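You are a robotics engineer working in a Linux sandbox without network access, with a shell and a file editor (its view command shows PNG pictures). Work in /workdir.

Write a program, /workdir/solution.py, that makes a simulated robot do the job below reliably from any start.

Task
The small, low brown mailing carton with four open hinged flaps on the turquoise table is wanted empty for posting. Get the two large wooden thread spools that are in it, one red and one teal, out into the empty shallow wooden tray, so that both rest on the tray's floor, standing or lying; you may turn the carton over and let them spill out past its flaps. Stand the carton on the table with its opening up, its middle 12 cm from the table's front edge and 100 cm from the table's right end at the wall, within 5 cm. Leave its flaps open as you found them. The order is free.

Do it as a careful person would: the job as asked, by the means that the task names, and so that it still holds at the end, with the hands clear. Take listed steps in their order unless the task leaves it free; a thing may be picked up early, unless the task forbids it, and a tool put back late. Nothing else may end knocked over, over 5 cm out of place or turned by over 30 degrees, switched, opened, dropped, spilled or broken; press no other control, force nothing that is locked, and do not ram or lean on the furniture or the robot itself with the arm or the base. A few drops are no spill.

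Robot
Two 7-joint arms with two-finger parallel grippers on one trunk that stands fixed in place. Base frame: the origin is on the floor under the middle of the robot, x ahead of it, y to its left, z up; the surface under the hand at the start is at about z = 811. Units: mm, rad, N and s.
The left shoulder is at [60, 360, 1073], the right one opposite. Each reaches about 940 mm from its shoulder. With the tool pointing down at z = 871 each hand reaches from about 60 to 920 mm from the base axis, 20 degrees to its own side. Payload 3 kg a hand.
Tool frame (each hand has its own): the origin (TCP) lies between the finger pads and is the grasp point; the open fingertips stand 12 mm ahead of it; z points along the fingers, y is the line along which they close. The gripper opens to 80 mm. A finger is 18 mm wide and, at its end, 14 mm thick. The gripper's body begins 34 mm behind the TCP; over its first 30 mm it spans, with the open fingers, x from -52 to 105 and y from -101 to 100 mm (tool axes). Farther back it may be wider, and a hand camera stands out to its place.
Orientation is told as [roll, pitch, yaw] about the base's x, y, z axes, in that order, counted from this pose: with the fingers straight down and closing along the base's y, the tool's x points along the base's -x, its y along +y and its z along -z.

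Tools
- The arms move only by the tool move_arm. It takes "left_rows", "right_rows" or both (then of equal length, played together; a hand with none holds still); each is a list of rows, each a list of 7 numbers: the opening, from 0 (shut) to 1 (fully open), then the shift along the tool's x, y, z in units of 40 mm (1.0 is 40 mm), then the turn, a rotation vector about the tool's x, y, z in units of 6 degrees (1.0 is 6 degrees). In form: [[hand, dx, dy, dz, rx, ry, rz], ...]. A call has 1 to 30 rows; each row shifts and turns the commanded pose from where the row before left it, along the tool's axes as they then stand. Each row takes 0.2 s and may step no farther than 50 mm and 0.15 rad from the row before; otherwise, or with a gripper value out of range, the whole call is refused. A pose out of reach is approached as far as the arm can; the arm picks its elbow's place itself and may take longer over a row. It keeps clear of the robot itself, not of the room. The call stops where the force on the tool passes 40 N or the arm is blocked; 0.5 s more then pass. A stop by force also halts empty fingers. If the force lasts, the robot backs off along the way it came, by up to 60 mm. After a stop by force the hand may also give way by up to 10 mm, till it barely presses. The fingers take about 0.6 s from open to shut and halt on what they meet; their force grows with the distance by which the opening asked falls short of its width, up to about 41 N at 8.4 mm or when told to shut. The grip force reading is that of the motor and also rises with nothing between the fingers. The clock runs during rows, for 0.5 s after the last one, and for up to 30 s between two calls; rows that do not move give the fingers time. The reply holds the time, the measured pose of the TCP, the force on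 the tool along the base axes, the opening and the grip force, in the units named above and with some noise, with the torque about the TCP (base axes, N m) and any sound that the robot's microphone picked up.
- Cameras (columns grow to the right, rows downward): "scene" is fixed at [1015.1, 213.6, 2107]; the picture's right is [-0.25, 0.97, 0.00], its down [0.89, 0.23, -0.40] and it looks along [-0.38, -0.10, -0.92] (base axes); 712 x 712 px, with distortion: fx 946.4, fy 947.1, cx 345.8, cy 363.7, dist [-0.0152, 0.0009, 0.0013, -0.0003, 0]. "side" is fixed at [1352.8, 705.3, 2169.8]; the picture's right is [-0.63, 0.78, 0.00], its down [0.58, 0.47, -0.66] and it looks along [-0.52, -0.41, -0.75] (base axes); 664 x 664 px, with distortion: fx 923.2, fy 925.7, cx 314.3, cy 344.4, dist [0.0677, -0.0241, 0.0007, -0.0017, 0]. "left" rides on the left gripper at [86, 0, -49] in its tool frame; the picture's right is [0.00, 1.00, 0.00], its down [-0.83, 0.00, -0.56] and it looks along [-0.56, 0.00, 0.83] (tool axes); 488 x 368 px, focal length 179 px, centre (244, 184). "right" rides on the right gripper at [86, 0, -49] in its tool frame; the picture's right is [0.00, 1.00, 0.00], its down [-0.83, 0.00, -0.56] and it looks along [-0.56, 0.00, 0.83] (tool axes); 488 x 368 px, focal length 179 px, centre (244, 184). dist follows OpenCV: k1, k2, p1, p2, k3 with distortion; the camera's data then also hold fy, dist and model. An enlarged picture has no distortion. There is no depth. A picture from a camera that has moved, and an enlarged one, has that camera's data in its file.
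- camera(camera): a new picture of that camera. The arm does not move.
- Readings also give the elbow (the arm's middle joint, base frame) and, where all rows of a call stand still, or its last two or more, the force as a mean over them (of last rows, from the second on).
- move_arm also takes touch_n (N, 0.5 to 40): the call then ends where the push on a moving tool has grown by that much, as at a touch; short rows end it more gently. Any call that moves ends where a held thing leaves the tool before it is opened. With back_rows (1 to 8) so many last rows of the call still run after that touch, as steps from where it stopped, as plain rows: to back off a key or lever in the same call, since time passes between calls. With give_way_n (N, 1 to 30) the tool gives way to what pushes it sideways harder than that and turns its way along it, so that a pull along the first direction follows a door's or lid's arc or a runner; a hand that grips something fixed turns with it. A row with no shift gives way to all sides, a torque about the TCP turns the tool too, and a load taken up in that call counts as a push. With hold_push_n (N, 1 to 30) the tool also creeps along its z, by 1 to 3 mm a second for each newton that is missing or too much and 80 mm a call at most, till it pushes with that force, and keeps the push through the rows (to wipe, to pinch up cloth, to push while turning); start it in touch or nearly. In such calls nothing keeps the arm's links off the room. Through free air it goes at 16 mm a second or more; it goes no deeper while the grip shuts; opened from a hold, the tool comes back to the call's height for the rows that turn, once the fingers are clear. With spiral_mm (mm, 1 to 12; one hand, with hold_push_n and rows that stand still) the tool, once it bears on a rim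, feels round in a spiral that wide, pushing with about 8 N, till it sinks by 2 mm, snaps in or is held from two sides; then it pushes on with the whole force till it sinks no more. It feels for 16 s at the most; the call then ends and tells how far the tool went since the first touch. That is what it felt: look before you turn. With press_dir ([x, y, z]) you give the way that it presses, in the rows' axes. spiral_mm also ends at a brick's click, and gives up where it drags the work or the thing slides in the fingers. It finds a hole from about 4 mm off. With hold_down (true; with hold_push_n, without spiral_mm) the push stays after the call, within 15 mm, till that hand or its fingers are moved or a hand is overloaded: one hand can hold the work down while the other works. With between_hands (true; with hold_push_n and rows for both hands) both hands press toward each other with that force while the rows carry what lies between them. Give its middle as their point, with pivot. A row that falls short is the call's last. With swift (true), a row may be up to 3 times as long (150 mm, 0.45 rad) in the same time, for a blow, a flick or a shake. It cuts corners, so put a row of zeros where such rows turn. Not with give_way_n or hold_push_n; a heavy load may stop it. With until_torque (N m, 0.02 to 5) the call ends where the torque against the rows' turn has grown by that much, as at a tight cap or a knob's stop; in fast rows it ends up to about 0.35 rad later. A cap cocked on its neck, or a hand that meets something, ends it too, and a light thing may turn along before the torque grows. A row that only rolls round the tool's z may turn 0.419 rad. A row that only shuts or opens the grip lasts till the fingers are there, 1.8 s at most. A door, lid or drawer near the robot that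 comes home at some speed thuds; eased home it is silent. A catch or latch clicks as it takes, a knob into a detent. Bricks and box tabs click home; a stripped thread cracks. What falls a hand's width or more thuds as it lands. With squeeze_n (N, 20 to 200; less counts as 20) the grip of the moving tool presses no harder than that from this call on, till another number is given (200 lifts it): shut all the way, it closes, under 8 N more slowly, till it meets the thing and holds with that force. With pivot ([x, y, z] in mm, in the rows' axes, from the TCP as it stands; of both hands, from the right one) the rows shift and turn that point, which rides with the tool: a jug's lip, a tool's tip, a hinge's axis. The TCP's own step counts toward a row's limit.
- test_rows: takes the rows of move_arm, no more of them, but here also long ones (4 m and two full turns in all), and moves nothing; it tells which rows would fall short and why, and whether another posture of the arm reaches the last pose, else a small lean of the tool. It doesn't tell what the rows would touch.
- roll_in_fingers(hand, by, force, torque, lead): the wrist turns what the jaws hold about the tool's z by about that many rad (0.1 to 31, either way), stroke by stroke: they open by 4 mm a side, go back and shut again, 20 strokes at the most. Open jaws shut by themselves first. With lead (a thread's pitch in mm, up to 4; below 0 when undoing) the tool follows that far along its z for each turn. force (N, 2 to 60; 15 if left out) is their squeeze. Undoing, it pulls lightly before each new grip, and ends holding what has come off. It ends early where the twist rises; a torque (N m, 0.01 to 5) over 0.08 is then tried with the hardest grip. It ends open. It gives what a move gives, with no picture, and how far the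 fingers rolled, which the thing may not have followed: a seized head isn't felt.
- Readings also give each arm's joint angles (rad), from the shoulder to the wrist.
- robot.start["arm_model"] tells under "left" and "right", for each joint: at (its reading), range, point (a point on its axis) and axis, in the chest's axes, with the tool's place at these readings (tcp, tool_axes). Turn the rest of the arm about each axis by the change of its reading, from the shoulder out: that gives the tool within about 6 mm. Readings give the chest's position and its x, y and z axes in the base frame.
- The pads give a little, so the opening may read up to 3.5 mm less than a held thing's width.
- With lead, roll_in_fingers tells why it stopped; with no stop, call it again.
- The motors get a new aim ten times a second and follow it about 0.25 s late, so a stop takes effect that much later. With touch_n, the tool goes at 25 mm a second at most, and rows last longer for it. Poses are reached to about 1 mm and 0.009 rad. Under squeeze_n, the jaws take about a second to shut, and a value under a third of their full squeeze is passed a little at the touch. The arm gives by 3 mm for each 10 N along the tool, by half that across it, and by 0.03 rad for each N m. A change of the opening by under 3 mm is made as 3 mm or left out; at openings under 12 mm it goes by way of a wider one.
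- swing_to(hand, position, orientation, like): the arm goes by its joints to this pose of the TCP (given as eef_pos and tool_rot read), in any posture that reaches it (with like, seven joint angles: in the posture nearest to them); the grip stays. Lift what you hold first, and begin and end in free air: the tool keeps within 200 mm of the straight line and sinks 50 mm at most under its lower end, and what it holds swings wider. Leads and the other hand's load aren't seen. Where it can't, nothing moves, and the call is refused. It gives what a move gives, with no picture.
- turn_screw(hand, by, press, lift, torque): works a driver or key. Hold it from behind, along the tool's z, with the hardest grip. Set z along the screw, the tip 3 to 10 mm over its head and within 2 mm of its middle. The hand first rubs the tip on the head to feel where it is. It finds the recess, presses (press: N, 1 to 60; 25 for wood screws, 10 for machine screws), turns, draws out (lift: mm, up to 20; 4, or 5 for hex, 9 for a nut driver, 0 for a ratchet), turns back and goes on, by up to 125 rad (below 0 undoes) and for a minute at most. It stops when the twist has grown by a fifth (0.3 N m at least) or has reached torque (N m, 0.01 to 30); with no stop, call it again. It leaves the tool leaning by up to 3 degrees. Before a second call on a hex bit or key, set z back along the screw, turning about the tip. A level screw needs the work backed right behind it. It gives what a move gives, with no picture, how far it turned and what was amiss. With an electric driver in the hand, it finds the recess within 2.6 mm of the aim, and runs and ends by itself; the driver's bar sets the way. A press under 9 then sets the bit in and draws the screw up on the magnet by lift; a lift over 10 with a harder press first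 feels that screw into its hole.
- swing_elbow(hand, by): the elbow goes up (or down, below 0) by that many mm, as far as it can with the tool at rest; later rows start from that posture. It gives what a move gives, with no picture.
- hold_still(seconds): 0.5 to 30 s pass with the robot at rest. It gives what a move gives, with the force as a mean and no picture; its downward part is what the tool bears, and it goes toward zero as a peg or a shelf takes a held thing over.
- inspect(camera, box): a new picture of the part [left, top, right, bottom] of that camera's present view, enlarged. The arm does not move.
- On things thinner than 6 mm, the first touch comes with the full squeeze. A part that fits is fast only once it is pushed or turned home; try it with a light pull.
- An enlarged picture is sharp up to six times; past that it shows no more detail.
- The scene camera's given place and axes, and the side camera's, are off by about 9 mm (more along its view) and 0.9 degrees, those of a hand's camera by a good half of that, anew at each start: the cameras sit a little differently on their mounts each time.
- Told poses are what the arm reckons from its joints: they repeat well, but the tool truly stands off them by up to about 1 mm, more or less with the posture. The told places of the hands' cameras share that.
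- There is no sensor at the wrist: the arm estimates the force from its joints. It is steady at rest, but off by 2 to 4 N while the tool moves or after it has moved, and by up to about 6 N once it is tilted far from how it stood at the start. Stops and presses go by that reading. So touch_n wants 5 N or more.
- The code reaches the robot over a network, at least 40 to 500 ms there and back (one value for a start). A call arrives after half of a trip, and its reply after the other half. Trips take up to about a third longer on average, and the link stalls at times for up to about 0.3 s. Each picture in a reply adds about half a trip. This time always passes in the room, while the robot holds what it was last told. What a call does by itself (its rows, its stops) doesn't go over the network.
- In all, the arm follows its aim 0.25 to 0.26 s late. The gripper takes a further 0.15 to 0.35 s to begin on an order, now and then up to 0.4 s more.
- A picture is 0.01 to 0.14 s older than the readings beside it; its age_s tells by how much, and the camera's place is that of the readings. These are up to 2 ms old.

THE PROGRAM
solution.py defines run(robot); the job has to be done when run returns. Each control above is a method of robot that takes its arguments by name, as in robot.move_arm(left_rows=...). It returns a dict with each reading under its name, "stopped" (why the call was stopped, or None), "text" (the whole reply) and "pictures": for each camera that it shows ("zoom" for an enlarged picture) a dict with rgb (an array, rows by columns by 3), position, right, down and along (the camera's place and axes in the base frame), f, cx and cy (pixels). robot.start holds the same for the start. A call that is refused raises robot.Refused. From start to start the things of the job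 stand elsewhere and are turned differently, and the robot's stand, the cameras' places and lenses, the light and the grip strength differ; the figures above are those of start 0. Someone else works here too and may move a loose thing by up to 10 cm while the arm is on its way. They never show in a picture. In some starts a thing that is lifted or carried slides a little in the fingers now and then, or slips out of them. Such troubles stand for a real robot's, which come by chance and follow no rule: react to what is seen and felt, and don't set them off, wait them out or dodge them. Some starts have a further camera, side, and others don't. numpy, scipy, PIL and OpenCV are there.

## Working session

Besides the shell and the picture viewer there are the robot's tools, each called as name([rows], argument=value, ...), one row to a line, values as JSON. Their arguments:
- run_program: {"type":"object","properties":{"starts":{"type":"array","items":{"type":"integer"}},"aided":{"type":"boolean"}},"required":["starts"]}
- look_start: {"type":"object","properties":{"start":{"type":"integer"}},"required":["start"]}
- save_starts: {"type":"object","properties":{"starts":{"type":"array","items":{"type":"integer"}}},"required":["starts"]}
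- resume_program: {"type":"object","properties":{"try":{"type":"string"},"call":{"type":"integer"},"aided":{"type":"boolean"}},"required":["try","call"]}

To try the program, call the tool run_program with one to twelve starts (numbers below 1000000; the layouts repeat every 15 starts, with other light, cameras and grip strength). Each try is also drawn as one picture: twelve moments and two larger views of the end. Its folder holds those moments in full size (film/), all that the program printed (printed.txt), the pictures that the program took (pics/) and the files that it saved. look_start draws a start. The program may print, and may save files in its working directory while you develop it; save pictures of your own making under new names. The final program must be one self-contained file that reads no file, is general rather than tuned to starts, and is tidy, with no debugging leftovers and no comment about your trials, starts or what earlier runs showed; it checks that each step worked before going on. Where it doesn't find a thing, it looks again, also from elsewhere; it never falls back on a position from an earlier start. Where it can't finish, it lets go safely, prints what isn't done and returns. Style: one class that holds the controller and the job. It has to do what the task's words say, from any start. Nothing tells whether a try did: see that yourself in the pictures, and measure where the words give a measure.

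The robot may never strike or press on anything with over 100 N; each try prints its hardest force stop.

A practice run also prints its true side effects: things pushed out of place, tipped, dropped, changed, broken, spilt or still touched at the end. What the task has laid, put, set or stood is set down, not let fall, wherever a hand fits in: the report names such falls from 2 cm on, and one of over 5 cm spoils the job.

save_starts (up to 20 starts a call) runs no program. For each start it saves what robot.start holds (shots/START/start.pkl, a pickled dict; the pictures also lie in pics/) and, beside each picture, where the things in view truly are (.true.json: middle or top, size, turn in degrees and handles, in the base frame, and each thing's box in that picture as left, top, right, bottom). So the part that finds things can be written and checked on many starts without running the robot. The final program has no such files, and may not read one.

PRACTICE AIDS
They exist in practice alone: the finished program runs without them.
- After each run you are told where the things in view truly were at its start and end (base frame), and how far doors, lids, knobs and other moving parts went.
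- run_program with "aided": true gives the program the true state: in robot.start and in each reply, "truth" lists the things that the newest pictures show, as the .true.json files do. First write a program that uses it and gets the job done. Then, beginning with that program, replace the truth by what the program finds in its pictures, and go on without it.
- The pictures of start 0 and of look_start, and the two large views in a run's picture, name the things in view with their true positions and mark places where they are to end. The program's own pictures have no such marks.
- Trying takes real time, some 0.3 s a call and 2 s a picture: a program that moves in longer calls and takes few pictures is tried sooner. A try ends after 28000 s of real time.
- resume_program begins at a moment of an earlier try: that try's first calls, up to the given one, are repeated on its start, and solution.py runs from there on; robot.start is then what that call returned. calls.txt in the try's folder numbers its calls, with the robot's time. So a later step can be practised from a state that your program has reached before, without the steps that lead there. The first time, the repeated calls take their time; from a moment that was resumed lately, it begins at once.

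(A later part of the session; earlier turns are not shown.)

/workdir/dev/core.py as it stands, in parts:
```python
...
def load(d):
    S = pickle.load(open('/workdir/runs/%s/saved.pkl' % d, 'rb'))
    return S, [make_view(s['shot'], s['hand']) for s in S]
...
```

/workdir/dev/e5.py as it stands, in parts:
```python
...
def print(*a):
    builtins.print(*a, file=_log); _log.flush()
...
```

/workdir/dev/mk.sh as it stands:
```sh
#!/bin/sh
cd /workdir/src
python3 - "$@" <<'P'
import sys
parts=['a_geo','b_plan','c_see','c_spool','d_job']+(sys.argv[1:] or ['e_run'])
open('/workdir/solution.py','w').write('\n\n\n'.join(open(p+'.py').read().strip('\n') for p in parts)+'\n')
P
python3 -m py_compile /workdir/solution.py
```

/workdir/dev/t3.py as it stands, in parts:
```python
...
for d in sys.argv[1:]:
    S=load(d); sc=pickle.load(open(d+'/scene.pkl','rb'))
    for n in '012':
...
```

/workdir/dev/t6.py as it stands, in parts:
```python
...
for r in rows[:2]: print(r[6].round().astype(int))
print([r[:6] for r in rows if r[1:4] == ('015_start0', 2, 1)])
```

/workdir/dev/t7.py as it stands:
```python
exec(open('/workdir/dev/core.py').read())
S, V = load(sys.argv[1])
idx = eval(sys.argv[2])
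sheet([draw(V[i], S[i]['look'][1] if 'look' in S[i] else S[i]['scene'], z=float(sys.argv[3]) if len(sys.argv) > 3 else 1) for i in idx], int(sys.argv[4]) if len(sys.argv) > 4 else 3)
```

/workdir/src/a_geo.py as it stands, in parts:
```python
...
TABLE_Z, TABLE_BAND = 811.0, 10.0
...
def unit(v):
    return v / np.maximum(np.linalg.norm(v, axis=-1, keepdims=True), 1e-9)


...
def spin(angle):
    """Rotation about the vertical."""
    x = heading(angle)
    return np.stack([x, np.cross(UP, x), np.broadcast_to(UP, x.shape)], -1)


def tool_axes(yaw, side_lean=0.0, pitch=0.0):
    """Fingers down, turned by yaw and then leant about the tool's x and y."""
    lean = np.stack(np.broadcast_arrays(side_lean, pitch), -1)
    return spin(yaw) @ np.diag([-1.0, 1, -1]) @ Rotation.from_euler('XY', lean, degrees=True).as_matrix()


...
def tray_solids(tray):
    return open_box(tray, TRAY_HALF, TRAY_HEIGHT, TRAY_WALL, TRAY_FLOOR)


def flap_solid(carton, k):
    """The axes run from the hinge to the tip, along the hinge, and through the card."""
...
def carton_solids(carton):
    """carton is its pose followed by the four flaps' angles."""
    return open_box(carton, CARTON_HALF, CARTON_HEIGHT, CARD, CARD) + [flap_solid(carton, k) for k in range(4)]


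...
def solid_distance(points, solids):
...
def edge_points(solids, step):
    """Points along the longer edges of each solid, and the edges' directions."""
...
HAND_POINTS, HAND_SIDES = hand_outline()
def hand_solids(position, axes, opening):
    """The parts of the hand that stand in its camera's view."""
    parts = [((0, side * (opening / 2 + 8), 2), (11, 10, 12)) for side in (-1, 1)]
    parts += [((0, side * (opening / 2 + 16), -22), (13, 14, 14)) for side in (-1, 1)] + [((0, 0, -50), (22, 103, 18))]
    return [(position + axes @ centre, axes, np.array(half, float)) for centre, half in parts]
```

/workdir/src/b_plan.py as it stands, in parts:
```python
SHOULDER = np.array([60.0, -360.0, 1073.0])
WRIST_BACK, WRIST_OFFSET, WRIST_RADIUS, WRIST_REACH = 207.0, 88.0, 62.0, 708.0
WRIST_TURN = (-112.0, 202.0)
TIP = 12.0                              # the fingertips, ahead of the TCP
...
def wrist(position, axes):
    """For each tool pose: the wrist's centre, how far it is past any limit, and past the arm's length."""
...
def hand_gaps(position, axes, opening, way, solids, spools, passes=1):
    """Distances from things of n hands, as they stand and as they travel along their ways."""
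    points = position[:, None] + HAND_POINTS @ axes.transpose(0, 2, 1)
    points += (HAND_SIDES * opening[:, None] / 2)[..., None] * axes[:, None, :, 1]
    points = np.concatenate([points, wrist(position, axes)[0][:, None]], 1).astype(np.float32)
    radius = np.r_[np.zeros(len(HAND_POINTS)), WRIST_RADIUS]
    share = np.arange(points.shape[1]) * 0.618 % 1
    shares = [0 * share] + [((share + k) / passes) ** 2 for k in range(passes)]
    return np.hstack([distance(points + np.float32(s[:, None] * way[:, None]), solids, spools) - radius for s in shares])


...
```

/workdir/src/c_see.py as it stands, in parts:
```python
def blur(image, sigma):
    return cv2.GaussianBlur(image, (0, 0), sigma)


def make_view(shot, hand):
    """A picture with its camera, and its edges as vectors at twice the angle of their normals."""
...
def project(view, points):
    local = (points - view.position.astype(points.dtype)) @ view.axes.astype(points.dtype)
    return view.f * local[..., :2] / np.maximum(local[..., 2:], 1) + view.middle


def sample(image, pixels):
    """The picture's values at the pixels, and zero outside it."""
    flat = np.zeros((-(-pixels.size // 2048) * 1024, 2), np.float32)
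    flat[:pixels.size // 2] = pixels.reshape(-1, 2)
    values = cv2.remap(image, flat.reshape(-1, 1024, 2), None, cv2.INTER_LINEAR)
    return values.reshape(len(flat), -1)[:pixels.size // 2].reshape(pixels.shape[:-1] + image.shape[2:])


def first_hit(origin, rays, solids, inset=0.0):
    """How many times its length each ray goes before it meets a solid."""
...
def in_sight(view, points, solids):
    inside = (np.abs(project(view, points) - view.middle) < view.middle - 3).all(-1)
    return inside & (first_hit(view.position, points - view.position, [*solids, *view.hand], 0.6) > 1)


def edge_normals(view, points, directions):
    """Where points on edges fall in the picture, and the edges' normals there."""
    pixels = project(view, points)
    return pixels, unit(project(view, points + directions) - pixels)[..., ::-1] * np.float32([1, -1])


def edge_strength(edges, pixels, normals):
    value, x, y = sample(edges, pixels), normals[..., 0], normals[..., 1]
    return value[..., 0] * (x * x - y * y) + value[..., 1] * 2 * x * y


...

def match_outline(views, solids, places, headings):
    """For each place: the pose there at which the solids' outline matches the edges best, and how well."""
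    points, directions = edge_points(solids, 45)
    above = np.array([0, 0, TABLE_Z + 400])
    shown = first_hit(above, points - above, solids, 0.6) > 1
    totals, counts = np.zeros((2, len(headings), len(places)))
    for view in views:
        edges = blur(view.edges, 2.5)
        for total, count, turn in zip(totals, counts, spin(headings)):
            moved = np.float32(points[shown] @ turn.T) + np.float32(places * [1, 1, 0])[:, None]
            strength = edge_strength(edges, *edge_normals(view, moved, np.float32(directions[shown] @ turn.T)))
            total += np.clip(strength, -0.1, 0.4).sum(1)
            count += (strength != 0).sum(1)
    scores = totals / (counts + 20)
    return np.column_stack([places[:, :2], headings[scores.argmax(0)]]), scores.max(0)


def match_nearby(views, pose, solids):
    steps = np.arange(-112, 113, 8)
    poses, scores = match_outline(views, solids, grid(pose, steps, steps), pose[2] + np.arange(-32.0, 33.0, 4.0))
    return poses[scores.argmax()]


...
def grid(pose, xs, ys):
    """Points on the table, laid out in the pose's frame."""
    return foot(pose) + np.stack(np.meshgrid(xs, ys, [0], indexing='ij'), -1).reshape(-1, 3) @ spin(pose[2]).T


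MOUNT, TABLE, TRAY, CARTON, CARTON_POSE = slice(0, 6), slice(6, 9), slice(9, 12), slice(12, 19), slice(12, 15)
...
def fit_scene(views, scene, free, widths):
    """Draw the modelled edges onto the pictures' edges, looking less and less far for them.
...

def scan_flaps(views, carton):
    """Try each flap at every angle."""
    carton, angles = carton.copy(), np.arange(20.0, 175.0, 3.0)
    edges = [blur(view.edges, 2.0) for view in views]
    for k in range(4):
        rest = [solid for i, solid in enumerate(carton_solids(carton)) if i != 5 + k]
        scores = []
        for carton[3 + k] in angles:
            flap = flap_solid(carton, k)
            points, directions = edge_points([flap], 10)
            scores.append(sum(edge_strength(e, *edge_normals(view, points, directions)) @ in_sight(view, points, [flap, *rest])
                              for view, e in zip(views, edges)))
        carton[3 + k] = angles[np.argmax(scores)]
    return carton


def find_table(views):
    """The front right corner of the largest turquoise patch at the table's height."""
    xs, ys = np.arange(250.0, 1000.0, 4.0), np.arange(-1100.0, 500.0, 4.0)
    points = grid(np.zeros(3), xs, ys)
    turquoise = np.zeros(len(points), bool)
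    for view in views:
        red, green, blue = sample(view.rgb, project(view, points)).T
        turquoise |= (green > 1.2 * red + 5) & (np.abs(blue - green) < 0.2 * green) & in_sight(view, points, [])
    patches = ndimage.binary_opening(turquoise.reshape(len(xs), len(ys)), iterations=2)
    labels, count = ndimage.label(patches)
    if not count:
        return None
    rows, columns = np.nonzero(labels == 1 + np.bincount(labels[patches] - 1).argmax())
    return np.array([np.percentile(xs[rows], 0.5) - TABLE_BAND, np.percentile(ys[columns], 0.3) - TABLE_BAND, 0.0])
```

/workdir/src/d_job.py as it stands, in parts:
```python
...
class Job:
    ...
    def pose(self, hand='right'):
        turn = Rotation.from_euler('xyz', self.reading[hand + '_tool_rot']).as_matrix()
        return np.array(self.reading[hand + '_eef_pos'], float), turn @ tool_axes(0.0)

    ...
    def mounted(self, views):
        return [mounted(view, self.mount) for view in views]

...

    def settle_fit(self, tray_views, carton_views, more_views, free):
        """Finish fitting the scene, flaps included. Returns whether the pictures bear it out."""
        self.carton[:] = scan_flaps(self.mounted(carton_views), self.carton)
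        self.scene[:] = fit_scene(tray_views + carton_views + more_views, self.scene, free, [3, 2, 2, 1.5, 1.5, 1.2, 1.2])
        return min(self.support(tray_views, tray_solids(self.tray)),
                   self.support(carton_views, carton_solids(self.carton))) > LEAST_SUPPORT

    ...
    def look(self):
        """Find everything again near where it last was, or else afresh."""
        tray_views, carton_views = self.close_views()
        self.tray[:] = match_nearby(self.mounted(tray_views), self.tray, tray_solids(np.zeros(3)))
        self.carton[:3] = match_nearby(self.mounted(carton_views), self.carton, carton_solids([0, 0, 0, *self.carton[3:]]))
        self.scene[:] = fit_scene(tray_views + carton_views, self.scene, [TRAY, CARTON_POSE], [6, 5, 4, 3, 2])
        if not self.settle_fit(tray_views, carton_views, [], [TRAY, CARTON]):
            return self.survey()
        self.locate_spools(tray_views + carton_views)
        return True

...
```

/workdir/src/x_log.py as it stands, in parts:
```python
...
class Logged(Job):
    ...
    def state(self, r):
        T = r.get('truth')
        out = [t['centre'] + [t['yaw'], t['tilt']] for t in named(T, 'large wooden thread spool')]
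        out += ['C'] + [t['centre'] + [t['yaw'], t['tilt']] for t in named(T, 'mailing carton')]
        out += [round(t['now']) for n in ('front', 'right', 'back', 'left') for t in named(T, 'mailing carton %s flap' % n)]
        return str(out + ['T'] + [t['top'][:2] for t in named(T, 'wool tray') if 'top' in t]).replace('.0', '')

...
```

View /workdir/view/v.png

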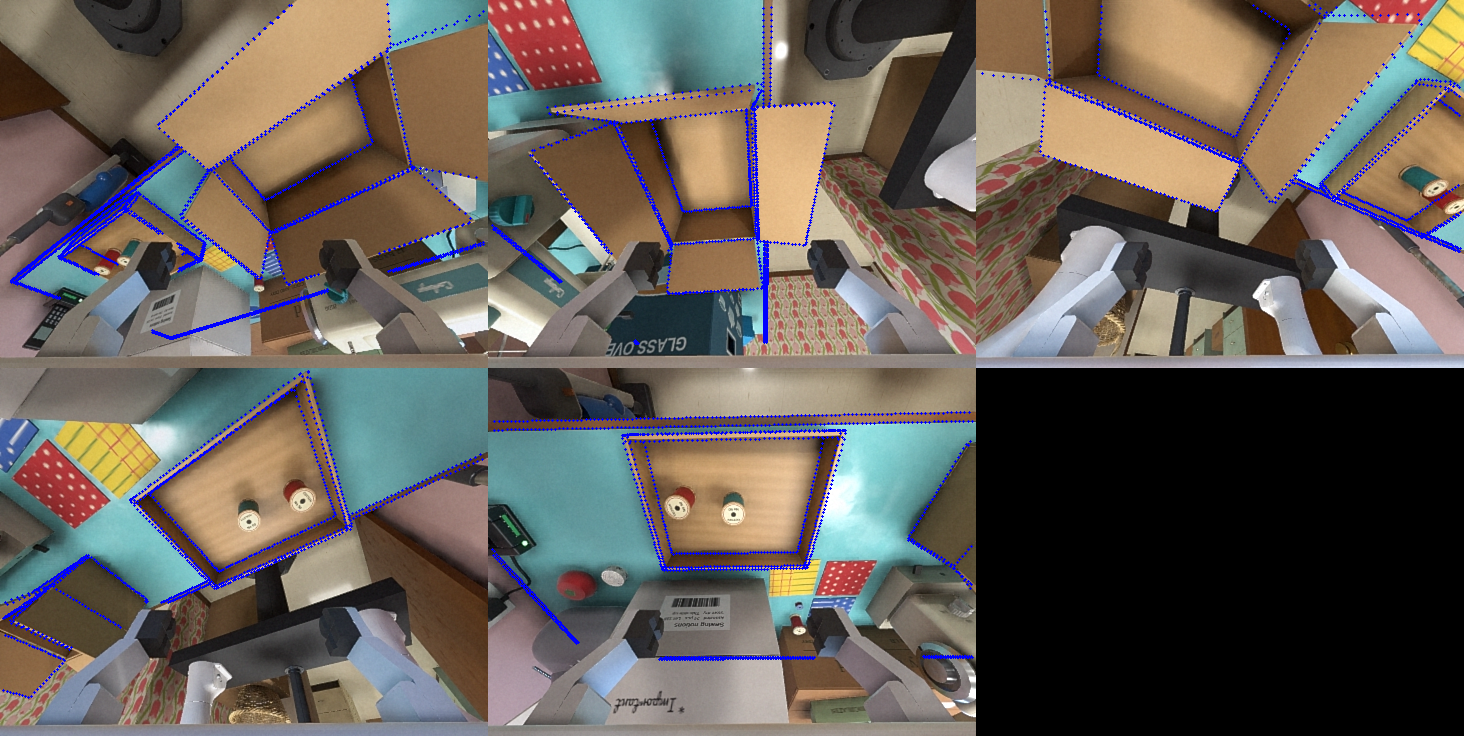

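```bash
cd /workdir && sed -n 19,75p runs/015_start7/log.txt | cut -c1-230; ls runs/015_start7; cat runs/015_start7/*.txt | grep -i -E 'side|moved|slip' | head
```

```text
  plan grasp 2.5 [7. 7. 7. 7.] -> 0 [685.9 112.2 860.7] [213.7  -8.7  23. ] 76 cost 6.1 
ACT grasp [632.9 114.5 851.9] [-24.6  -2.1  17.7] gap 7.1
    go r [ 640.   110.6 1046.1] [-24.5  -2.   17.9] err [-0.5  0.8  0.2] w 79.9 F [-0.6, -0.7, 1.3] t 39.5   
        truth [[688, 110, 843, -90, 0], [632, 110, 843, -90, 0], 'C', [660, 110, 859, -90, 0], 165, 110, 110, 110, 'T', [665, -220]]
    go r [633.8 113.5 897.4] [-24.5  -2.1  17.9] err [-0.9  0.1  0.6] w 79.9 F [-0.5, 0.1, 1.5] t 41.4   
  last look shift [ 0.3 -0.3  0. ] c 4.3 s 0.77 outline 31.6 shot 7
    go r [633.3 114.3 851.3] [-24.5  -2.   17.9] err [ 0.4 -0.2 -0.6] w 79.9 F [-0.7, 0.0, 1.5] t 44.3   
    go r [634.3 114.5 851.2] [-24.5  -2.   17.9] err [ 1.   0.2 -0.1] w 37.0 F [-0.6, -0.5, 1.7] t 46.1   
        truth [[688, 110, 843, -90, 0], [635, 114, 843, -90, 0], 'C', [660, 110, 859, -90, 0], 165, 110, 110, 110, 'T', [665, -220]]
    go r [ 639.5  109.5 1045.9] [-24.5  -2.   17.9] err [-1.  -0.3  0. ] w 37.0 F [-0.9, 0.3, -0.2] t 48.6   
        truth [[688, 110, 843, -90, 0], [640, 109, 1037, -90, 0], 'C', [660, 110, 859, -90, 0], 165, 110, 110, 110, 'T', [665, -220]]
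  plan set 5 [16.6 16.6 16.6 16.6] -> 0 [ 657.  -220.8  852.6] [-24.6  -2.1  17.7] 80 cost 0.0 
ACT set [ 657.  -220.8  852.6] [-24.6  -2.1  17.7] gap 16.6
    go r [ 711.4 -253.8 1049.4] [-24.5  -2.2  17.8] err [-0.2  0.1 -1.2] w 37.0 F [0.0, -1.2, -0.4] t 52.9   
        truth [[688, 110, 843, -90, 0], [712, -254, 1041, -90, 0], 'C', [660, 110, 859, -90, 0], 110, 110, 'T', [665, -220]]
    go r [ 683.7 -236.2  946.9] [-24.5  -2.2  17.8] err [ 0.4  0.5 -0.9] w 37.0 F [0.8, -0.1, 0.1] t 54.6   
        truth [[688, 110, 843, -90, 0], [685, -236, 939, -90, 0], 'C', [660, 110, 859, -90, 0], 110, 110, 'T', [665, -220]]
  support 0.62 tray 1 shot 8
    go r [ 657.7 -220.6  882.8] [-24.4  -2.2  17.8] err [0.7 0.2 0.2] w 37.0 F [-0.1, -1.4, 0.8] t 58.5   
        truth [[688, 110, 843, -90, 0], [659, -221, 875, -90, 0], 'C', [660, 110, 859, -90, 0], 110, 110, 'T', [665, -220]]
    go r [ 657.1 -221.1  852.1] [-24.5  -2.2  17.8] err [ 0.1 -0.3 13.5] w 37.0 F [-0.2, -0.8, 0.5] t 60.9 stopped in row 1 (right hand): the force on the tool changed by as much as was asked; the   
        truth [[688, 110, 843, -90, 0], [658, -221, 844, -90, 0], 'C', [660, 110, 859, -90, 0], 165, 110, 'T', [665, -220]]
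    go r [ 657.1 -221.   852.1] [-24.5  -2.1  17.8] err [0.  0.1 0. ] w 79.9 F [-0.3, -0.7, 0.4] t 62.7   
    go r [ 710.3 -254.8 1050.2] [-24.5  -2.2  17.6] err [-1.4 -0.6  0.1] w 79.9 F [-0.5, 0.7, 0.0] t 65.4   
        truth [[688, 110, 843, -90, 0], [658, -221, 844, -90, 0], 'C', [660, 110, 859, -90, 0], 110, 110, 'T', [665, -220]]
    go r [ 628.8 -220.1 1080.7] [-0.2  0.  -0.1] err [ 0.8  0.8 -0.3] w 79.9 F [-0.3, -1.6, -0.3] t 67.6   
        truth [[688, 110, 843, -90, 0], [658, -221, 844, -90, 0], 'C', [660, 110, 859, -90, 0], 165, 110, 110, 'T', [665, -220]]
    go r [ 683.4 -236.2 1081.2] [149.8  -0.2   0. ] err [-0.6 -0.3  0.2] w 79.9 F [-1.6, -0.9, 0.3] t 72.6   
    go r [ 663.2  103.8 1081.1] [205.4   0.    0.1] err [-0.6  0.2  0.1] w 79.9 F [-0.2, -0.8, 1.1] t 75.8   
        truth [[688, 110, 843, -90, 0], [658, -221, 844, -90, 0], 'C', [660, 110, 859, -90, 0], 165, 110, 110, 110, 'T', [665, -220]]
    go r [ 656.6   79.1 1081.5] [84.6  0.   0. ] err [0.  0.7 0.5] w 79.9 F [-1.3, -0.4, -0.3] t 80.1   
    go r [ 634.9  124.9 1081.5] [-35.1   0.    0.3] err [ 0.3 -0.6  0.5] w 79.9 F [0.3, -1.5, 1.7] t 84.4   
  support 0.85 tray 2 shot 13
  support 0.91 carton 3 shot 13
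LOOK 9 5 tray [ 664.3 -220.8    0. ] carton [659.2 108.5 180.  164.2 110.3 110.4 109.7] err [-0.8 -1.5]
  spool R [-28.6  -0.5  32. ] [0.0, 0.0, 1.0] c 5.2 s 1.06 err [-0.2 -1.   0. ] tilt 0
  spool T tray [0.0, 0.0, 1.0] c 9.0 s 1.05 err [-0.9 -1.   0. ] tilt 0
  plan grasp 2.5 [7.3 7.2 7.1 7.1] -> 0 [688.  106.8 845.6] [159.7   4.6  32.5] 76 cost 3.2 
ACT grasp [688.  106.8 845.6] [159.7   4.6  32.5] gap 7.3
    go r [ 631.3  119.8 1039.7] [159.6   4.6  32.7] err [-0.5 -0.2  0.1] w 75.9 F [-0.5, -2.2, 0.7] t 95.6   
    go r [675.3 110.1 889. ] [159.9   4.4  32.7] err [-0.2  0.4  0.3] w 75.9 F [-1.5, -0.1, 0.3] t 97.8   
  last look shift [-0.   0.7  0. ] c -0.8 s 1.01 outline 18.3 shot 14
    go r [688.4 106.4 845.7] [160.    4.4  32.7] err [ 0.4 -0.4  0.1] w 75.9 F [-2.4, -0.8, 0.5] t 100.8   
        truth [[688, 110, 843, -90, 0], [658, -221, 844, -90, 0], 'C', [660, 110, 859, -90, 0], 169, 110, 110, 110, 'T', [665, -220]]
    go r [688.3 106.6 845.8] [159.9   4.5  32.4] err [-0.1  0.2  0.1] w 37.0 F [-2.0, -2.0, 0.5] t 102.6   
        truth [[687, 107, 843, -92, 0], [658, -221, 844, -90, 0], 'C', [660, 110, 859, -90, 0], 169, 110, 110, 110, 'T', [665, -220]]
    go r [ 641.4  116.9 1003.9] [160.1   4.6  32.4] err [  9.6  -3.1 -35.7] w 0.0 F [-1.6, -1.0, -0.5] t 104.9 stopped in row 8 (right hand): the held thing left the tool; the commanded pose is now the  
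        truth [[655, 109, 843, -100, 1], [658, -221, 844, -90, 0], 'C', [660, 110, 859, -90, 0], 169, 110, 110, 110, 'T', [665, -220]]
    go r [ 631.5  119.7 1039.7] [160.1   4.7  32.6] err [-0.3 -0.3  0.1] w 0.0 F [-2.9, -2.1, -0.8] t 106.2   
        truth [[654, 109, 843, -100, 0], [658, -221, 844, -90, 0], 'C', [660, 110, 859, -90, 0], 169, 110, 110, 110, 'T', [665, -220]]
    go r [ 664.4  104.  1081.2] [204.9   0.1  -0.3] err [0.7 0.3 0.2] w 79.9 F [-1.4, -0.2, 1.2] t 109.3   
    go r [ 656.3   78.3 1080.6] [84.9  0.2 -0.2] err [-0.3 -0.3 -0.4] w 79.9 F [-0.6, -0.4, 1.3] t 113.6   
    go r [ 635.   125.9 1081.3] [-35.    0.   -0.2] err [0.3 0.2 0.3] w 79.9 F [-1.0, -1.6, 0.4] t 117.9   
    go r [ 635.2 -220.7 1081.1] [0.3 0.2 0.2] err [0.9 0.1 0.1] w 79.9 F [0.0, -0.8, -0.3] t 121.1   
        truth [[654, 109, 843, -100, 0], [658, -221, 844, -90, 0], 'C', [660, 110, 859, -90, 0], 169, 110, 110, 'T', [665, -220]]
    go r [ 690.8 -236.1 1080.8] [149.9   0.   -0.2] err [ 0.5 -0.3 -0.2] w 79.9 F [0.9, 0.0, 0.4] t 126.2   
        truth [[654, 109, 843, -100, 0], [658, -221, 844, -90, 0], 'C', [660, 110, 859, -90, 0], 110, 110, 'T', [665, -220]]
calls.txt
film
film.png
log.txt
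pics
printed.txt
saved.pkl
solution.py
```

```bash
cd /workdir && cat > dev/t8.py <<'E'
exec(open('/workdir/dev/core.py').read())
for carton, p, a in (([660,110,180,165.2,110,110,110],[688.4,106.4,845.7],[160,4.4,32.7]), ([568,50,179,165.2,110,110,110],[597.3,47.4,844.7],[159.6,4.7,32.9])):
    for ang in (165.2, 169.2):
        carton[3] = ang
        R = tool_axes(*a); p = np.array(p)
        w = wrist(p, R)[0]
        f = [flap_solid(np.array(carton, float), 0)]
        pts = p + HAND_POINTS @ R.T
        d = solid_distance(pts, f)
        print(ang, 'wrist', w, solid_distance(w[None], f), 'hand', d.min(), HAND_POINTS[d.argmin()], np.linalg.norm(w - SHOULDER))
E
python3 dev/t8.py; ls runs/015_start7/film; head -40 runs/015_start7/calls.txt | cut -c1-120
```

```text
165.2 wrist [528.5  63.1 997.9] [72.] hand 8.893341 [ -33.    62.5 -110. ] 635.7451389818597
169.2 wrist [528.5  63.1 997.9] [76.6] hand 8.981171 [ -27.5   78.8 -110. ] 635.7451389818597
165.2 wrist [439.1   2.1 998. ] [73.1] hand 8.732138 [ -27.5   78.8 -110. ] 529.5866019987991
169.2 wrist [439.1   2.1 998. ] [77.4] hand 8.833797 [ -27.5   78.8 -110. ] 529.5866019987991
00_0s.png
01_23s.png
02_37s.png
03_55s.png
04_68s.png
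05_89s.png
06_101s.png
07_121s.png
08_138s.png
09_167s.png
10_189s.png
11_221s.png
1 2.3 s move_arm
2 4.6 s move_arm
3 4.8 s camera
4 8.2 s move_arm
5 8.5 s camera
6 14.2 s move_arm
7 14.4 s camera
8 18.5 s move_arm
9 18.7 s camera
10 22.7 s move_arm
11 22.9 s camera
12 25.9 s move_arm
13 26.2 s camera
14 31.0 s move_arm
15 31.2 s camera
16 35.2 s test_rows
17 36.6 s test_rows
18 39.5 s move_arm
19 41.4 s move_arm
20 41.6 s camera
21 44.3 s move_arm
22 46.1 s move_arm
23 48.6 s move_arm
24 49.8 s test_rows
25 52.9 s move_arm
26 54.6 s move_arm
27 54.8 s camera
28 58.5 s move_arm
29 60.9 s move_arm
30 62.7 s move_arm
31 65.4 s move_arm
32 67.6 s move_arm
33 67.8 s camera
34 72.6 s move_arm
35 72.8 s camera
36 75.8 s move_arm
37 76.1 s camera
38 80.1 s move_arm
39 80.3 s camera
40 84.4 s move_arm
```

```bash
cd /workdir && python3 -c "
import cv2
im=cv2.imread('runs/015_start7/film/06_101s.png'); print(im.shape)
h,w=im.shape[:2]
cv2.imwrite('view/v.png', cv2.resize(im,None,fx=1.5,fy=1.5,interpolation=cv2.INTER_CUBIC))"
```

```text
(400, 640, 3)
```

View /workdir/view/v.png

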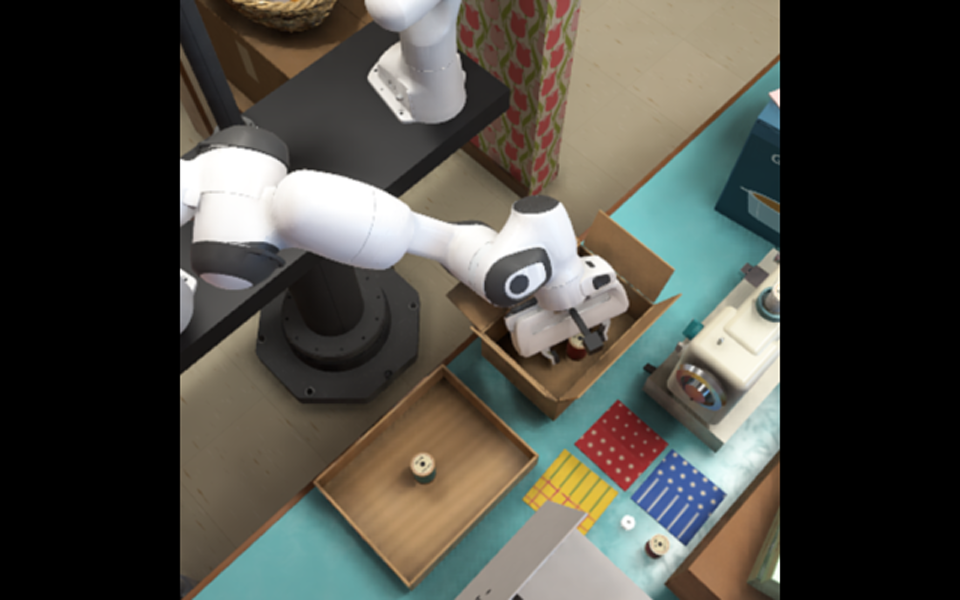

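```bash
cd /workdir && cat > dev/t8.py <<'E'
exec(open('/workdir/dev/core.py').read())
for carton, p, a in (([660,110,180,165.2,110,110,110],[688.4,106.4,845.7],[160,4.4,32.7]), ([568,50,179,165.2,110,110,110],[597.3,47.4,844.7],[159.6,4.7,32.9])):
    for ang in (165.2, 169.2):
        carton[3] = ang
        R = tool_axes(*a); p = np.array(p)
        w = wrist(p, R)[0]
        inward = unit(w - (p - 207 * R[:, 2]))
        left = np.cross(R[:, 2], inward)
        f = [flap_solid(np.array(carton, float), 0)]
        back = unit(SHOULDER + [0,0,150] - w)
        print(ang, left.round(2).tolist(), [solid_distance((w + o * left + b * back)[None], f)[0].round() for b in (0, 50) for o in (0, 40, 70, 100)])
E
python3 dev/t8.py
```

```text
165.2 [-0.63, 0.61, -0.49] [np.float32(72.0), np.float32(47.0), np.float32(33.0), np.float32(34.0), np.float32(83.0), np.float32(69.0), np.float32(67.0), np.float32(73.0)]
169.2 [-0.63, 0.61, -0.49] [np.float32(77.0), np.float32(53.0), np.float32(38.0), np.float32(36.0), np.float32(88.0), np.float32(73.0), np.float32(70.0), np.float32(74.0)]
165.2 [-0.65, 0.58, -0.5] [np.float32(73.0), np.float32(47.0), np.float32(32.0), np.float32(33.0), np.float32(86.0), np.float32(69.0), np.float32(66.0), np.float32(71.0)]
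169.2 [-0.65, 0.58, -0.5] [np.float32(77.0), np.float32(53.0), np.float32(37.0), np.float32(35.0), np.float32(91.0), np.float32(74.0), np.float32(69.0), np.float32(73.0)]
```

```bash
cd /workdir && head -14 runs/015_start7/log.txt | cut -c1-200; python3 dev/t7.py 015_start7 "[5,6,9,10]" 1.5 2
```

```text
    go l [ 328.7  560.2 1219.9] [-0.1  0.2 -0.2] err [-1.3  0.2 -0.1] w 79.9 F [0.5, -0.2, -0.2] t 2.3   
        truth [[688, 110, 843, -90, 0], [632, 110, 843, -90, 0], 'C', [660, 110, 859, -90, 0], 165, 110, 110, 'T', [665, -220]]
    go r [ 520.2 -399.6 1201.2] [ 0.1 -0.1 14.8] err [0.2 0.4 0.2] w 79.9 F [1.0, -0.1, 0.2] t 4.6   
        truth [[688, 110, 843, -90, 0], [632, 110, 843, -90, 0], 'C', [660, 110, 859, -90, 0], 'T', [665, -220]]
    go r [ 520.3   31.5 1199.7] [-0.1  0.2 14.9] err [ 0.3  1.5 -1.3] w 79.9 F [0.4, -0.8, 0.8] t 8.2   
        truth [[688, 110, 843, -90, 0], [632, 110, 843, -90, 0], 'C', [660, 110, 859, -90, 0], 165, 110, 110, 110, 'T', [665, -220]]
    go r [ 628.1  129.4 1080.7] [-34.9   0.    0.2] err [-0.7 -0.  -0.3] w 79.9 F [0.0, -1.6, 0.5] t 14.2   
    go r [ 650.9   81.8 1081.2] [84.9  0.1 -0. ] err [ 0.2 -0.5  0.2] w 79.9 F [0.1, -1.2, 0.5] t 18.5   
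    go r [ 660.3  108.6 1081.4] [205.    0.   -0.1] err [ 0.4 -0.2  0.4] w 79.9 F [-0.4, -2.1, 1.3] t 22.7   
    go r [ 681.6 -231.5 1080.8] [150.1  -0.    0.1] err [-0.2 -0.2 -0.2] w 79.9 F [0.8, -0.3, 2.0] t 25.9   
        truth [[688, 110, 843, -90, 0], [632, 110, 843, -90, 0], 'C', [660, 110, 859, -90, 0], 165, 110, 110, 'T', [665, -220]]
    go r [ 625.2 -216.3 1081. ] [-0.2  0.  -0.2] err [-0.6 -0.   0. ] w 79.9 F [0.4, 0.6, 1.6] t 31.0   
  support 0.83 tray 2 shot 6
  support 0.92 carton 3 shot 6
```

View /workdir/view/v.png

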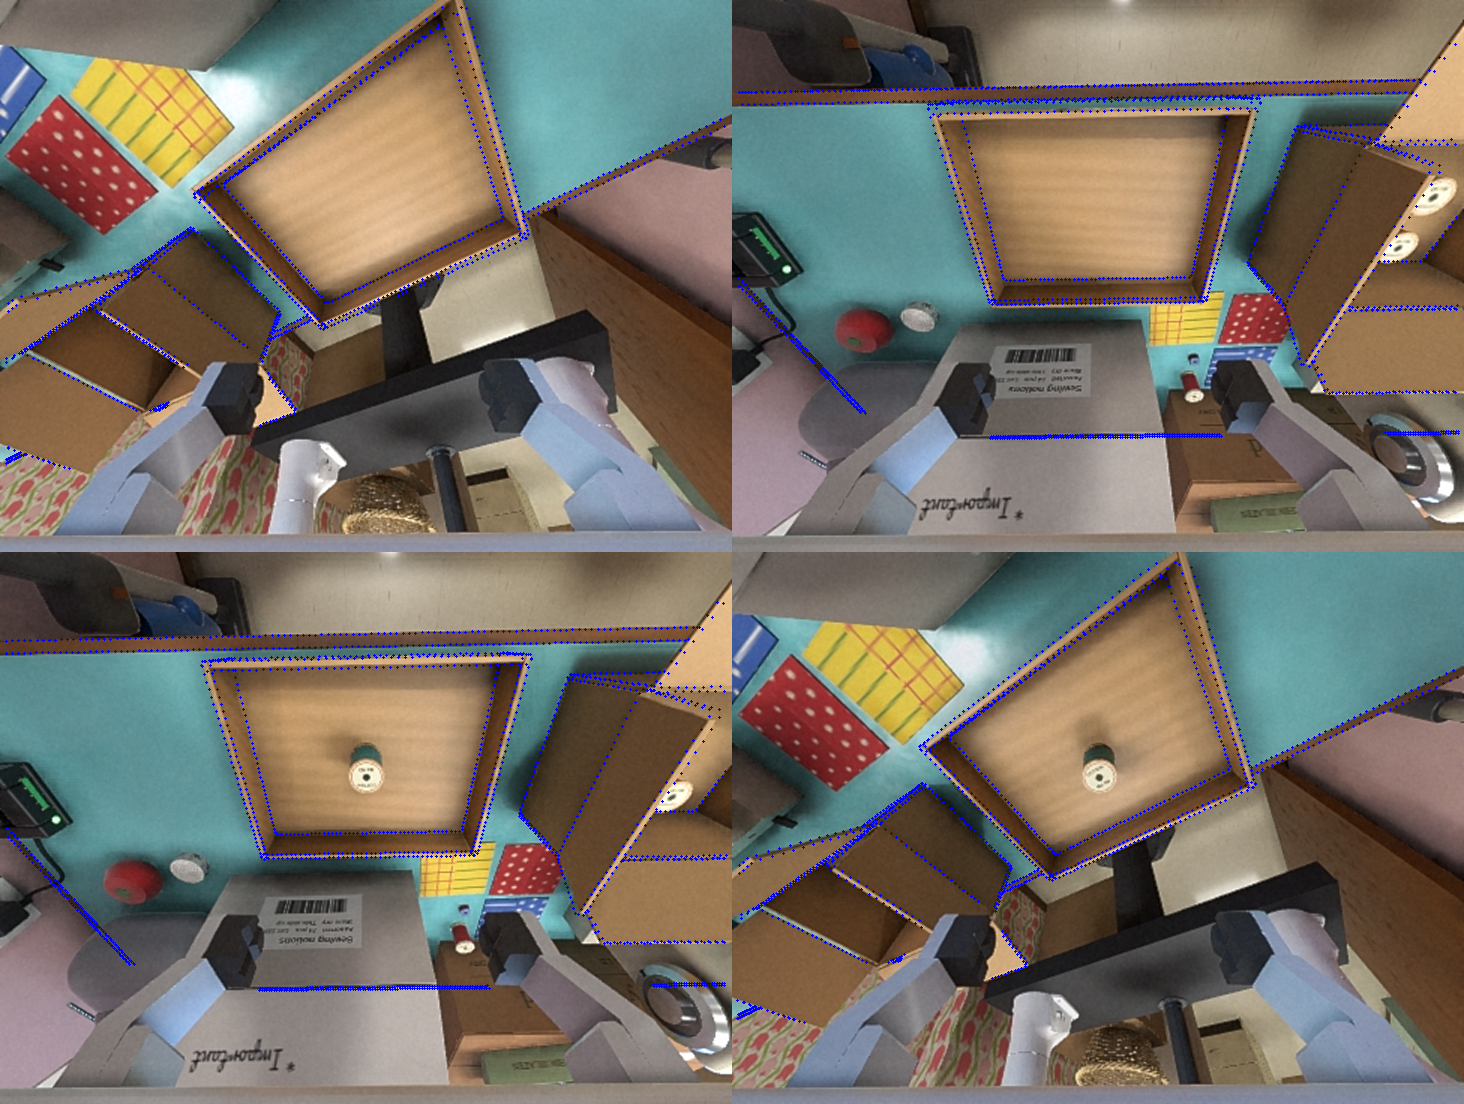

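```bash
cd /workdir && cat > dev/t5.py <<'E'
exec(open('/workdir/dev/core.py').read())
import glob, time
def match_outline2(views, solids, places, headings, sigma, cap, step):
    points, directions = edge_points(solids, step)
    above = np.array([0, 0, TABLE_Z + 400])
    shown = first_hit(above, points - above, solids, 0.6) > 1
    totals, counts = np.zeros((2, len(headings), len(places)))
    for view in views:
        edges = blur(view.edges, sigma)
        for total, count, turn in zip(totals, counts, spin(headings)):
            moved = np.float32(points[shown] @ turn.T) + np.float32(places * [1, 1, 0])[:, None]
            strength = edge_strength(edges, *edge_normals(view, moved, np.float32(directions[shown] @ turn.T)))
            total += np.clip(strength, -0.1, cap).sum(1)
            count += (strength != 0).sum(1)
    scores = totals / (counts + 20)
    return np.column_stack([places[:, :2], headings[scores.argmax(0)]]), scores.max(0)
data = []
for d in ['015_start0', '015_start7']:
    S, V = load(d)
    for n in sorted({s['look'][0] for s in S if 'look' in s})[:3]:
        idx = [i for i, s in enumerate(S) if s.get('look', [None])[0] == n]
        scene = S[n]['look'][1].copy()
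        T = sum([S[i]['truth'] for i in idx], [])
        true = [t['top'][:2] for t in T if t['name'] == 'wool tray' and 'top' in t][-1]
        data.append((d, n, [mounted(V[i], scene[MOUNT]) for i in idx], scene, true))
for d in sorted(glob.glob('/workdir/runs/014_start*')):
    S = pickle.load(open(d + '/saved.pkl', 'rb')); scene = pickle.load(open(d + '/scene.pkl', 'rb'))
    V = [make_view(s['shot'], hand_solids(*s['pose'], s['width'])) for s in S[2:7]]
    data.append((d[-10:], 2, [mounted(v, scene[MOUNT]) for v in V], scene, scene[9:11]))
st = np.arange(-12, 12.1, 1.5)
for sigma, cap in ((0.5, 1), (0.8, .4), (0.8, 1), (0.8, 2), (1.2, 1)):
    out = []; t = time.time()
    for d, n, views, scene, true in data:
        poses, sc = match_outline2(views, tray_solids(np.zeros(3)), grid(scene[TRAY], st, st), scene[11] + np.arange(-1.5, 1.6, .5), sigma, cap, 20)
        err = np.linalg.norm(poses[:, :2] - true, axis=1)
        out.append('%.1f/%.2f' % (err[sc.argmax()], sc[err > 5].max() / sc[err < 3].max()))
    print(sigma, cap, out, round(time.time() - t))
E
python3 dev/t5.py
```

```text
0.5 1 ['0.7/0.90', '0.6/0.89', '0.8/0.88', '1.3/0.93', '1.0/0.89', '1.0/0.91', '0.0/0.88', '0.0/0.87', '0.0/0.90', '0.0/0.85', '0.0/0.88', '0.0/0.90'] 2
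0.8 0.4 ['1.2/0.93', '0.6/0.94', '1.4/0.94', '2.6/0.92', '1.0/0.91', '1.0/0.91', '1.5/0.92', '1.5/0.91', '1.5/0.90', '1.5/0.91', '1.5/0.91', '0.0/0.91'] 2
0.8 1 ['0.7/0.89', '0.6/0.89', '0.8/0.88', '1.3/0.92', '1.0/0.89', '1.0/0.90', '0.0/0.88', '0.0/0.86', '0.0/0.89', '0.0/0.86', '0.0/0.87', '0.0/0.88'] 2
0.8 2 ['0.7/0.91', '0.6/0.88', '0.8/0.88', '1.3/0.96', '1.0/0.90', '1.0/0.94', '0.0/0.90', '0.0/0.88', '0.0/0.89', '0.0/0.86', '0.0/0.90', '1.5/0.93'] 2
1.2 1 ['1.2/0.90', '0.6/0.90', '0.8/0.89', '1.3/0.92', '1.0/0.90', '1.0/0.91', '0.0/0.89', '0.0/0.88', '0.0/0.90', '1.5/0.88', '0.0/0.89', '0.0/0.88'] 2
```

```bash
cd /workdir && python3 - <<'E'
import re
def sub(path, old, new, count=1):
    s = open(path).read(); assert old in s, (path, old); open(path, 'w').write(s.replace(old, new, count))
sub('src/b_plan.py', "WRIST_BACK, WRIST_OFFSET, WRIST_RADIUS, WRIST_REACH = 207.0, 88.0, 62.0, 708.0\n",
    "WRIST_BACK, WRIST_OFFSET, WRIST_REACH = 207.0, 88.0, 708.0\nWRIST_BALLS = ((0.0, 62.0), (45.0, 52.0))       # how far to the wrist's left each lies, and its radius\n")
sub('src/b_plan.py', """    points = np.concatenate([points, wrist(position, axes)[0][:, None]], 1).astype(np.float32)
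    radius = np.r_[np.zeros(len(HAND_POINTS)), WRIST_RADIUS]
""", """    centre = wrist(position, axes)[0]
    left = unit(np.cross(axes[..., 2], centre - position))
    points = np.concatenate([points, *[(centre + offset * left)[:, None] for offset, _ in WRIST_BALLS]], 1).astype(np.float32)
    radius = np.r_[np.zeros(len(HAND_POINTS)), [radius for _, radius in WRIST_BALLS]]
""")
sub('src/c_see.py', '''def match_outline(views, solids, places, headings):
    """For each place: the pose there at which the solids' outline matches the edges best, and how well."""
    points, directions = edge_points(solids, 45)''', '''def match_outline(views, solids, places, headings, sigma=2.5):
    """For each place: the pose there at which the solids' outline matches the edges best, and how well."""
    points, directions = edge_points(solids, 18 * sigma)''')
sub('src/c_see.py', "edges = blur(view.edges, 2.5)\n        for total", "edges = blur(view.edges, sigma)\n        for total")
sub('src/c_see.py', "np.clip(strength, -0.1, 0.4)", "np.clip(strength, -0.1, 1 / sigma)")
sub('src/c_see.py', '''def match_nearby(views, pose, solids):
    steps = np.arange(-112, 113, 8)
    poses, scores = match_outline(views, solids, grid(pose, steps, steps), pose[2] + np.arange(-32.0, 33.0, 4.0))
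''', '''def match_nearby(views, pose, solids, step):
    """The best of the poses within 14 steps, for solids that are given at the origin."""
    steps = step * np.arange(-14, 15)
    poses, scores = match_outline(views, solids, grid(pose, steps, steps), pose[2] + steps[6:-6] / 2, max(step / 3.2, 0.8))
''')
s = open('src/c_see.py').read()
a, b = s.index('def scan_flaps'), s.index('def find_table')
s = s[:a] + '''def flap_score(view, flap, others):
    """A flap shows edges round its free sides and none on its face."""
    centre, axes, half = flap
    points, directions = edge_points([flap], 10)
    seen = in_sight(view, points, [flap, *others]) & ((points - centre) @ axes[:, 0] > 5 - half[0])
    rim = (edge_strength(view.edges, *edge_normals(view, points, directions)) - 0.25) @ seen
    face = centre + np.array(list(product(np.linspace(-0.8, 0.8, 12), np.linspace(-0.9, 0.9, 20), [0]))) * half @ axes.T
    marks = np.linalg.norm(sample(view.edges, project(view, face)), axis=1) @ in_sight(view, face, others)
    return rim - 0.7 * marks * abs(unit(view.position - centre) @ axes[:, 2])


def scan_flaps(views, scene, least_angle):
    """Try each flap at every angle. It keeps its present one unless another is clearly better."""
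    carton = scene[CARTON].copy()
    views = [SimpleNamespace(**{**vars(view), 'edges': blur(view.edges, 2.0)}) for view in views]
    for k in range(4):
        others = [solid for i, solid in enumerate(carton_solids(carton)) if i != 5 + k] + tray_solids(scene[TRAY])
        angles = np.r_[carton[3 + k], np.arange(least_angle, 175.0, 3.0)]
        scores = [sum(flap_score(view, flap_solid(carton, k), others) for view in views) for carton[3 + k] in angles]
        scores[0] += 15
        carton[3 + k] = angles[np.argmax(scores)]
    return carton


''' + s[b:]
open('src/c_see.py', 'w').write(s)
sub('src/d_job.py', '''        self.carton[:] = scan_flaps(self.mounted(carton_views), self.carton)
        self.scene[:] = fit_scene(tray_views + carton_views + more_views, self.scene, free, [3, 2, 2, 1.5, 1.5, 1.2, 1.2])
''', '''        views = tray_views + carton_views + more_views
        self.carton[:] = scan_flaps(self.mounted(views), self.scene, 85.0 if self.flaps_found is None else 10.0)
        self.match(tray_views, carton_views, 1.5)
        self.scene[:] = fit_scene(views, self.scene, free, [2, 2, 1.5, 1.5, 1.2, 1.2])
''')
sub('src/d_job.py', '''        self.tray[:] = match_nearby(self.mounted(tray_views), self.tray, tray_solids(np.zeros(3)))
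        self.carton[:3] = match_nearby(self.mounted(carton_views), self.carton, carton_solids([0, 0, 0, *self.carton[3:]]))
''', '''        self.match(tray_views, carton_views, 8.0)
''')
sub('src/d_job.py', '''    def settle_fit(''', '''    def match(self, tray_views, carton_views, step):
        self.tray[:] = match_nearby(self.mounted(tray_views), self.tray, tray_solids(np.zeros(3)), step)
        self.carton[:3] = match_nearby(self.mounted(carton_views), self.carton, carton_solids([0, 0, 0, *self.carton[3:]]), step)

    def settle_fit(''')
E
cat > dev/rep.py <<'E'
import sys, glob, re
for d in sys.argv[1:]:
  for f in sorted(glob.glob('/workdir/runs/%s*/log.txt' % d)):
    L = open(f).read().splitlines()
    acts = []
    for l in L:
        if l.startswith('ACT'): acts.append(l.split()[1] + '(%s)' % l.split()[-1])
        elif 'MOVED' in l: acts.append('MOVED')
        elif 'left the tool' in l: acts.append('SLIP')
        elif 'SHORT' in l: acts.append('SHORT')
        elif 'THUD' in l: acts.append('THUD')
        elif 'stopped' in l and 'as much as was asked' not in l: acts.append('STOP')
    sup = [float(l.split()[1]) for l in L if l.startswith('  support') and l.split()[3] != '1']
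    one = [float(l.split()[1]) for l in L if l.startswith('  support') and l.split()[3] == '1']
    errs = [max(map(abs, map(float, re.search(r'err \[(.*?)\]', l).group(1).split()))) for l in L if l.startswith('  spool') and 'err' in l]
    looks = [l for l in L if l.startswith('LOOK')]
    fl = [re.search(r'carton \[(.*?)\]', l).group(1).split()[3:] for l in (looks[0], looks[-1])] if looks else ''
    print(f.split('/')[-2], ' '.join(acts), '| sup', min(sup, default=0), min(one, default=0), 'sperr', max(errs, default=0), '/'.join(' '.join('%.0f' % float(x) for x in f) for f in fl), '|', L[-1][:150])
E
dev/mk.sh x_log x_t1
```

```text
(no output)
```

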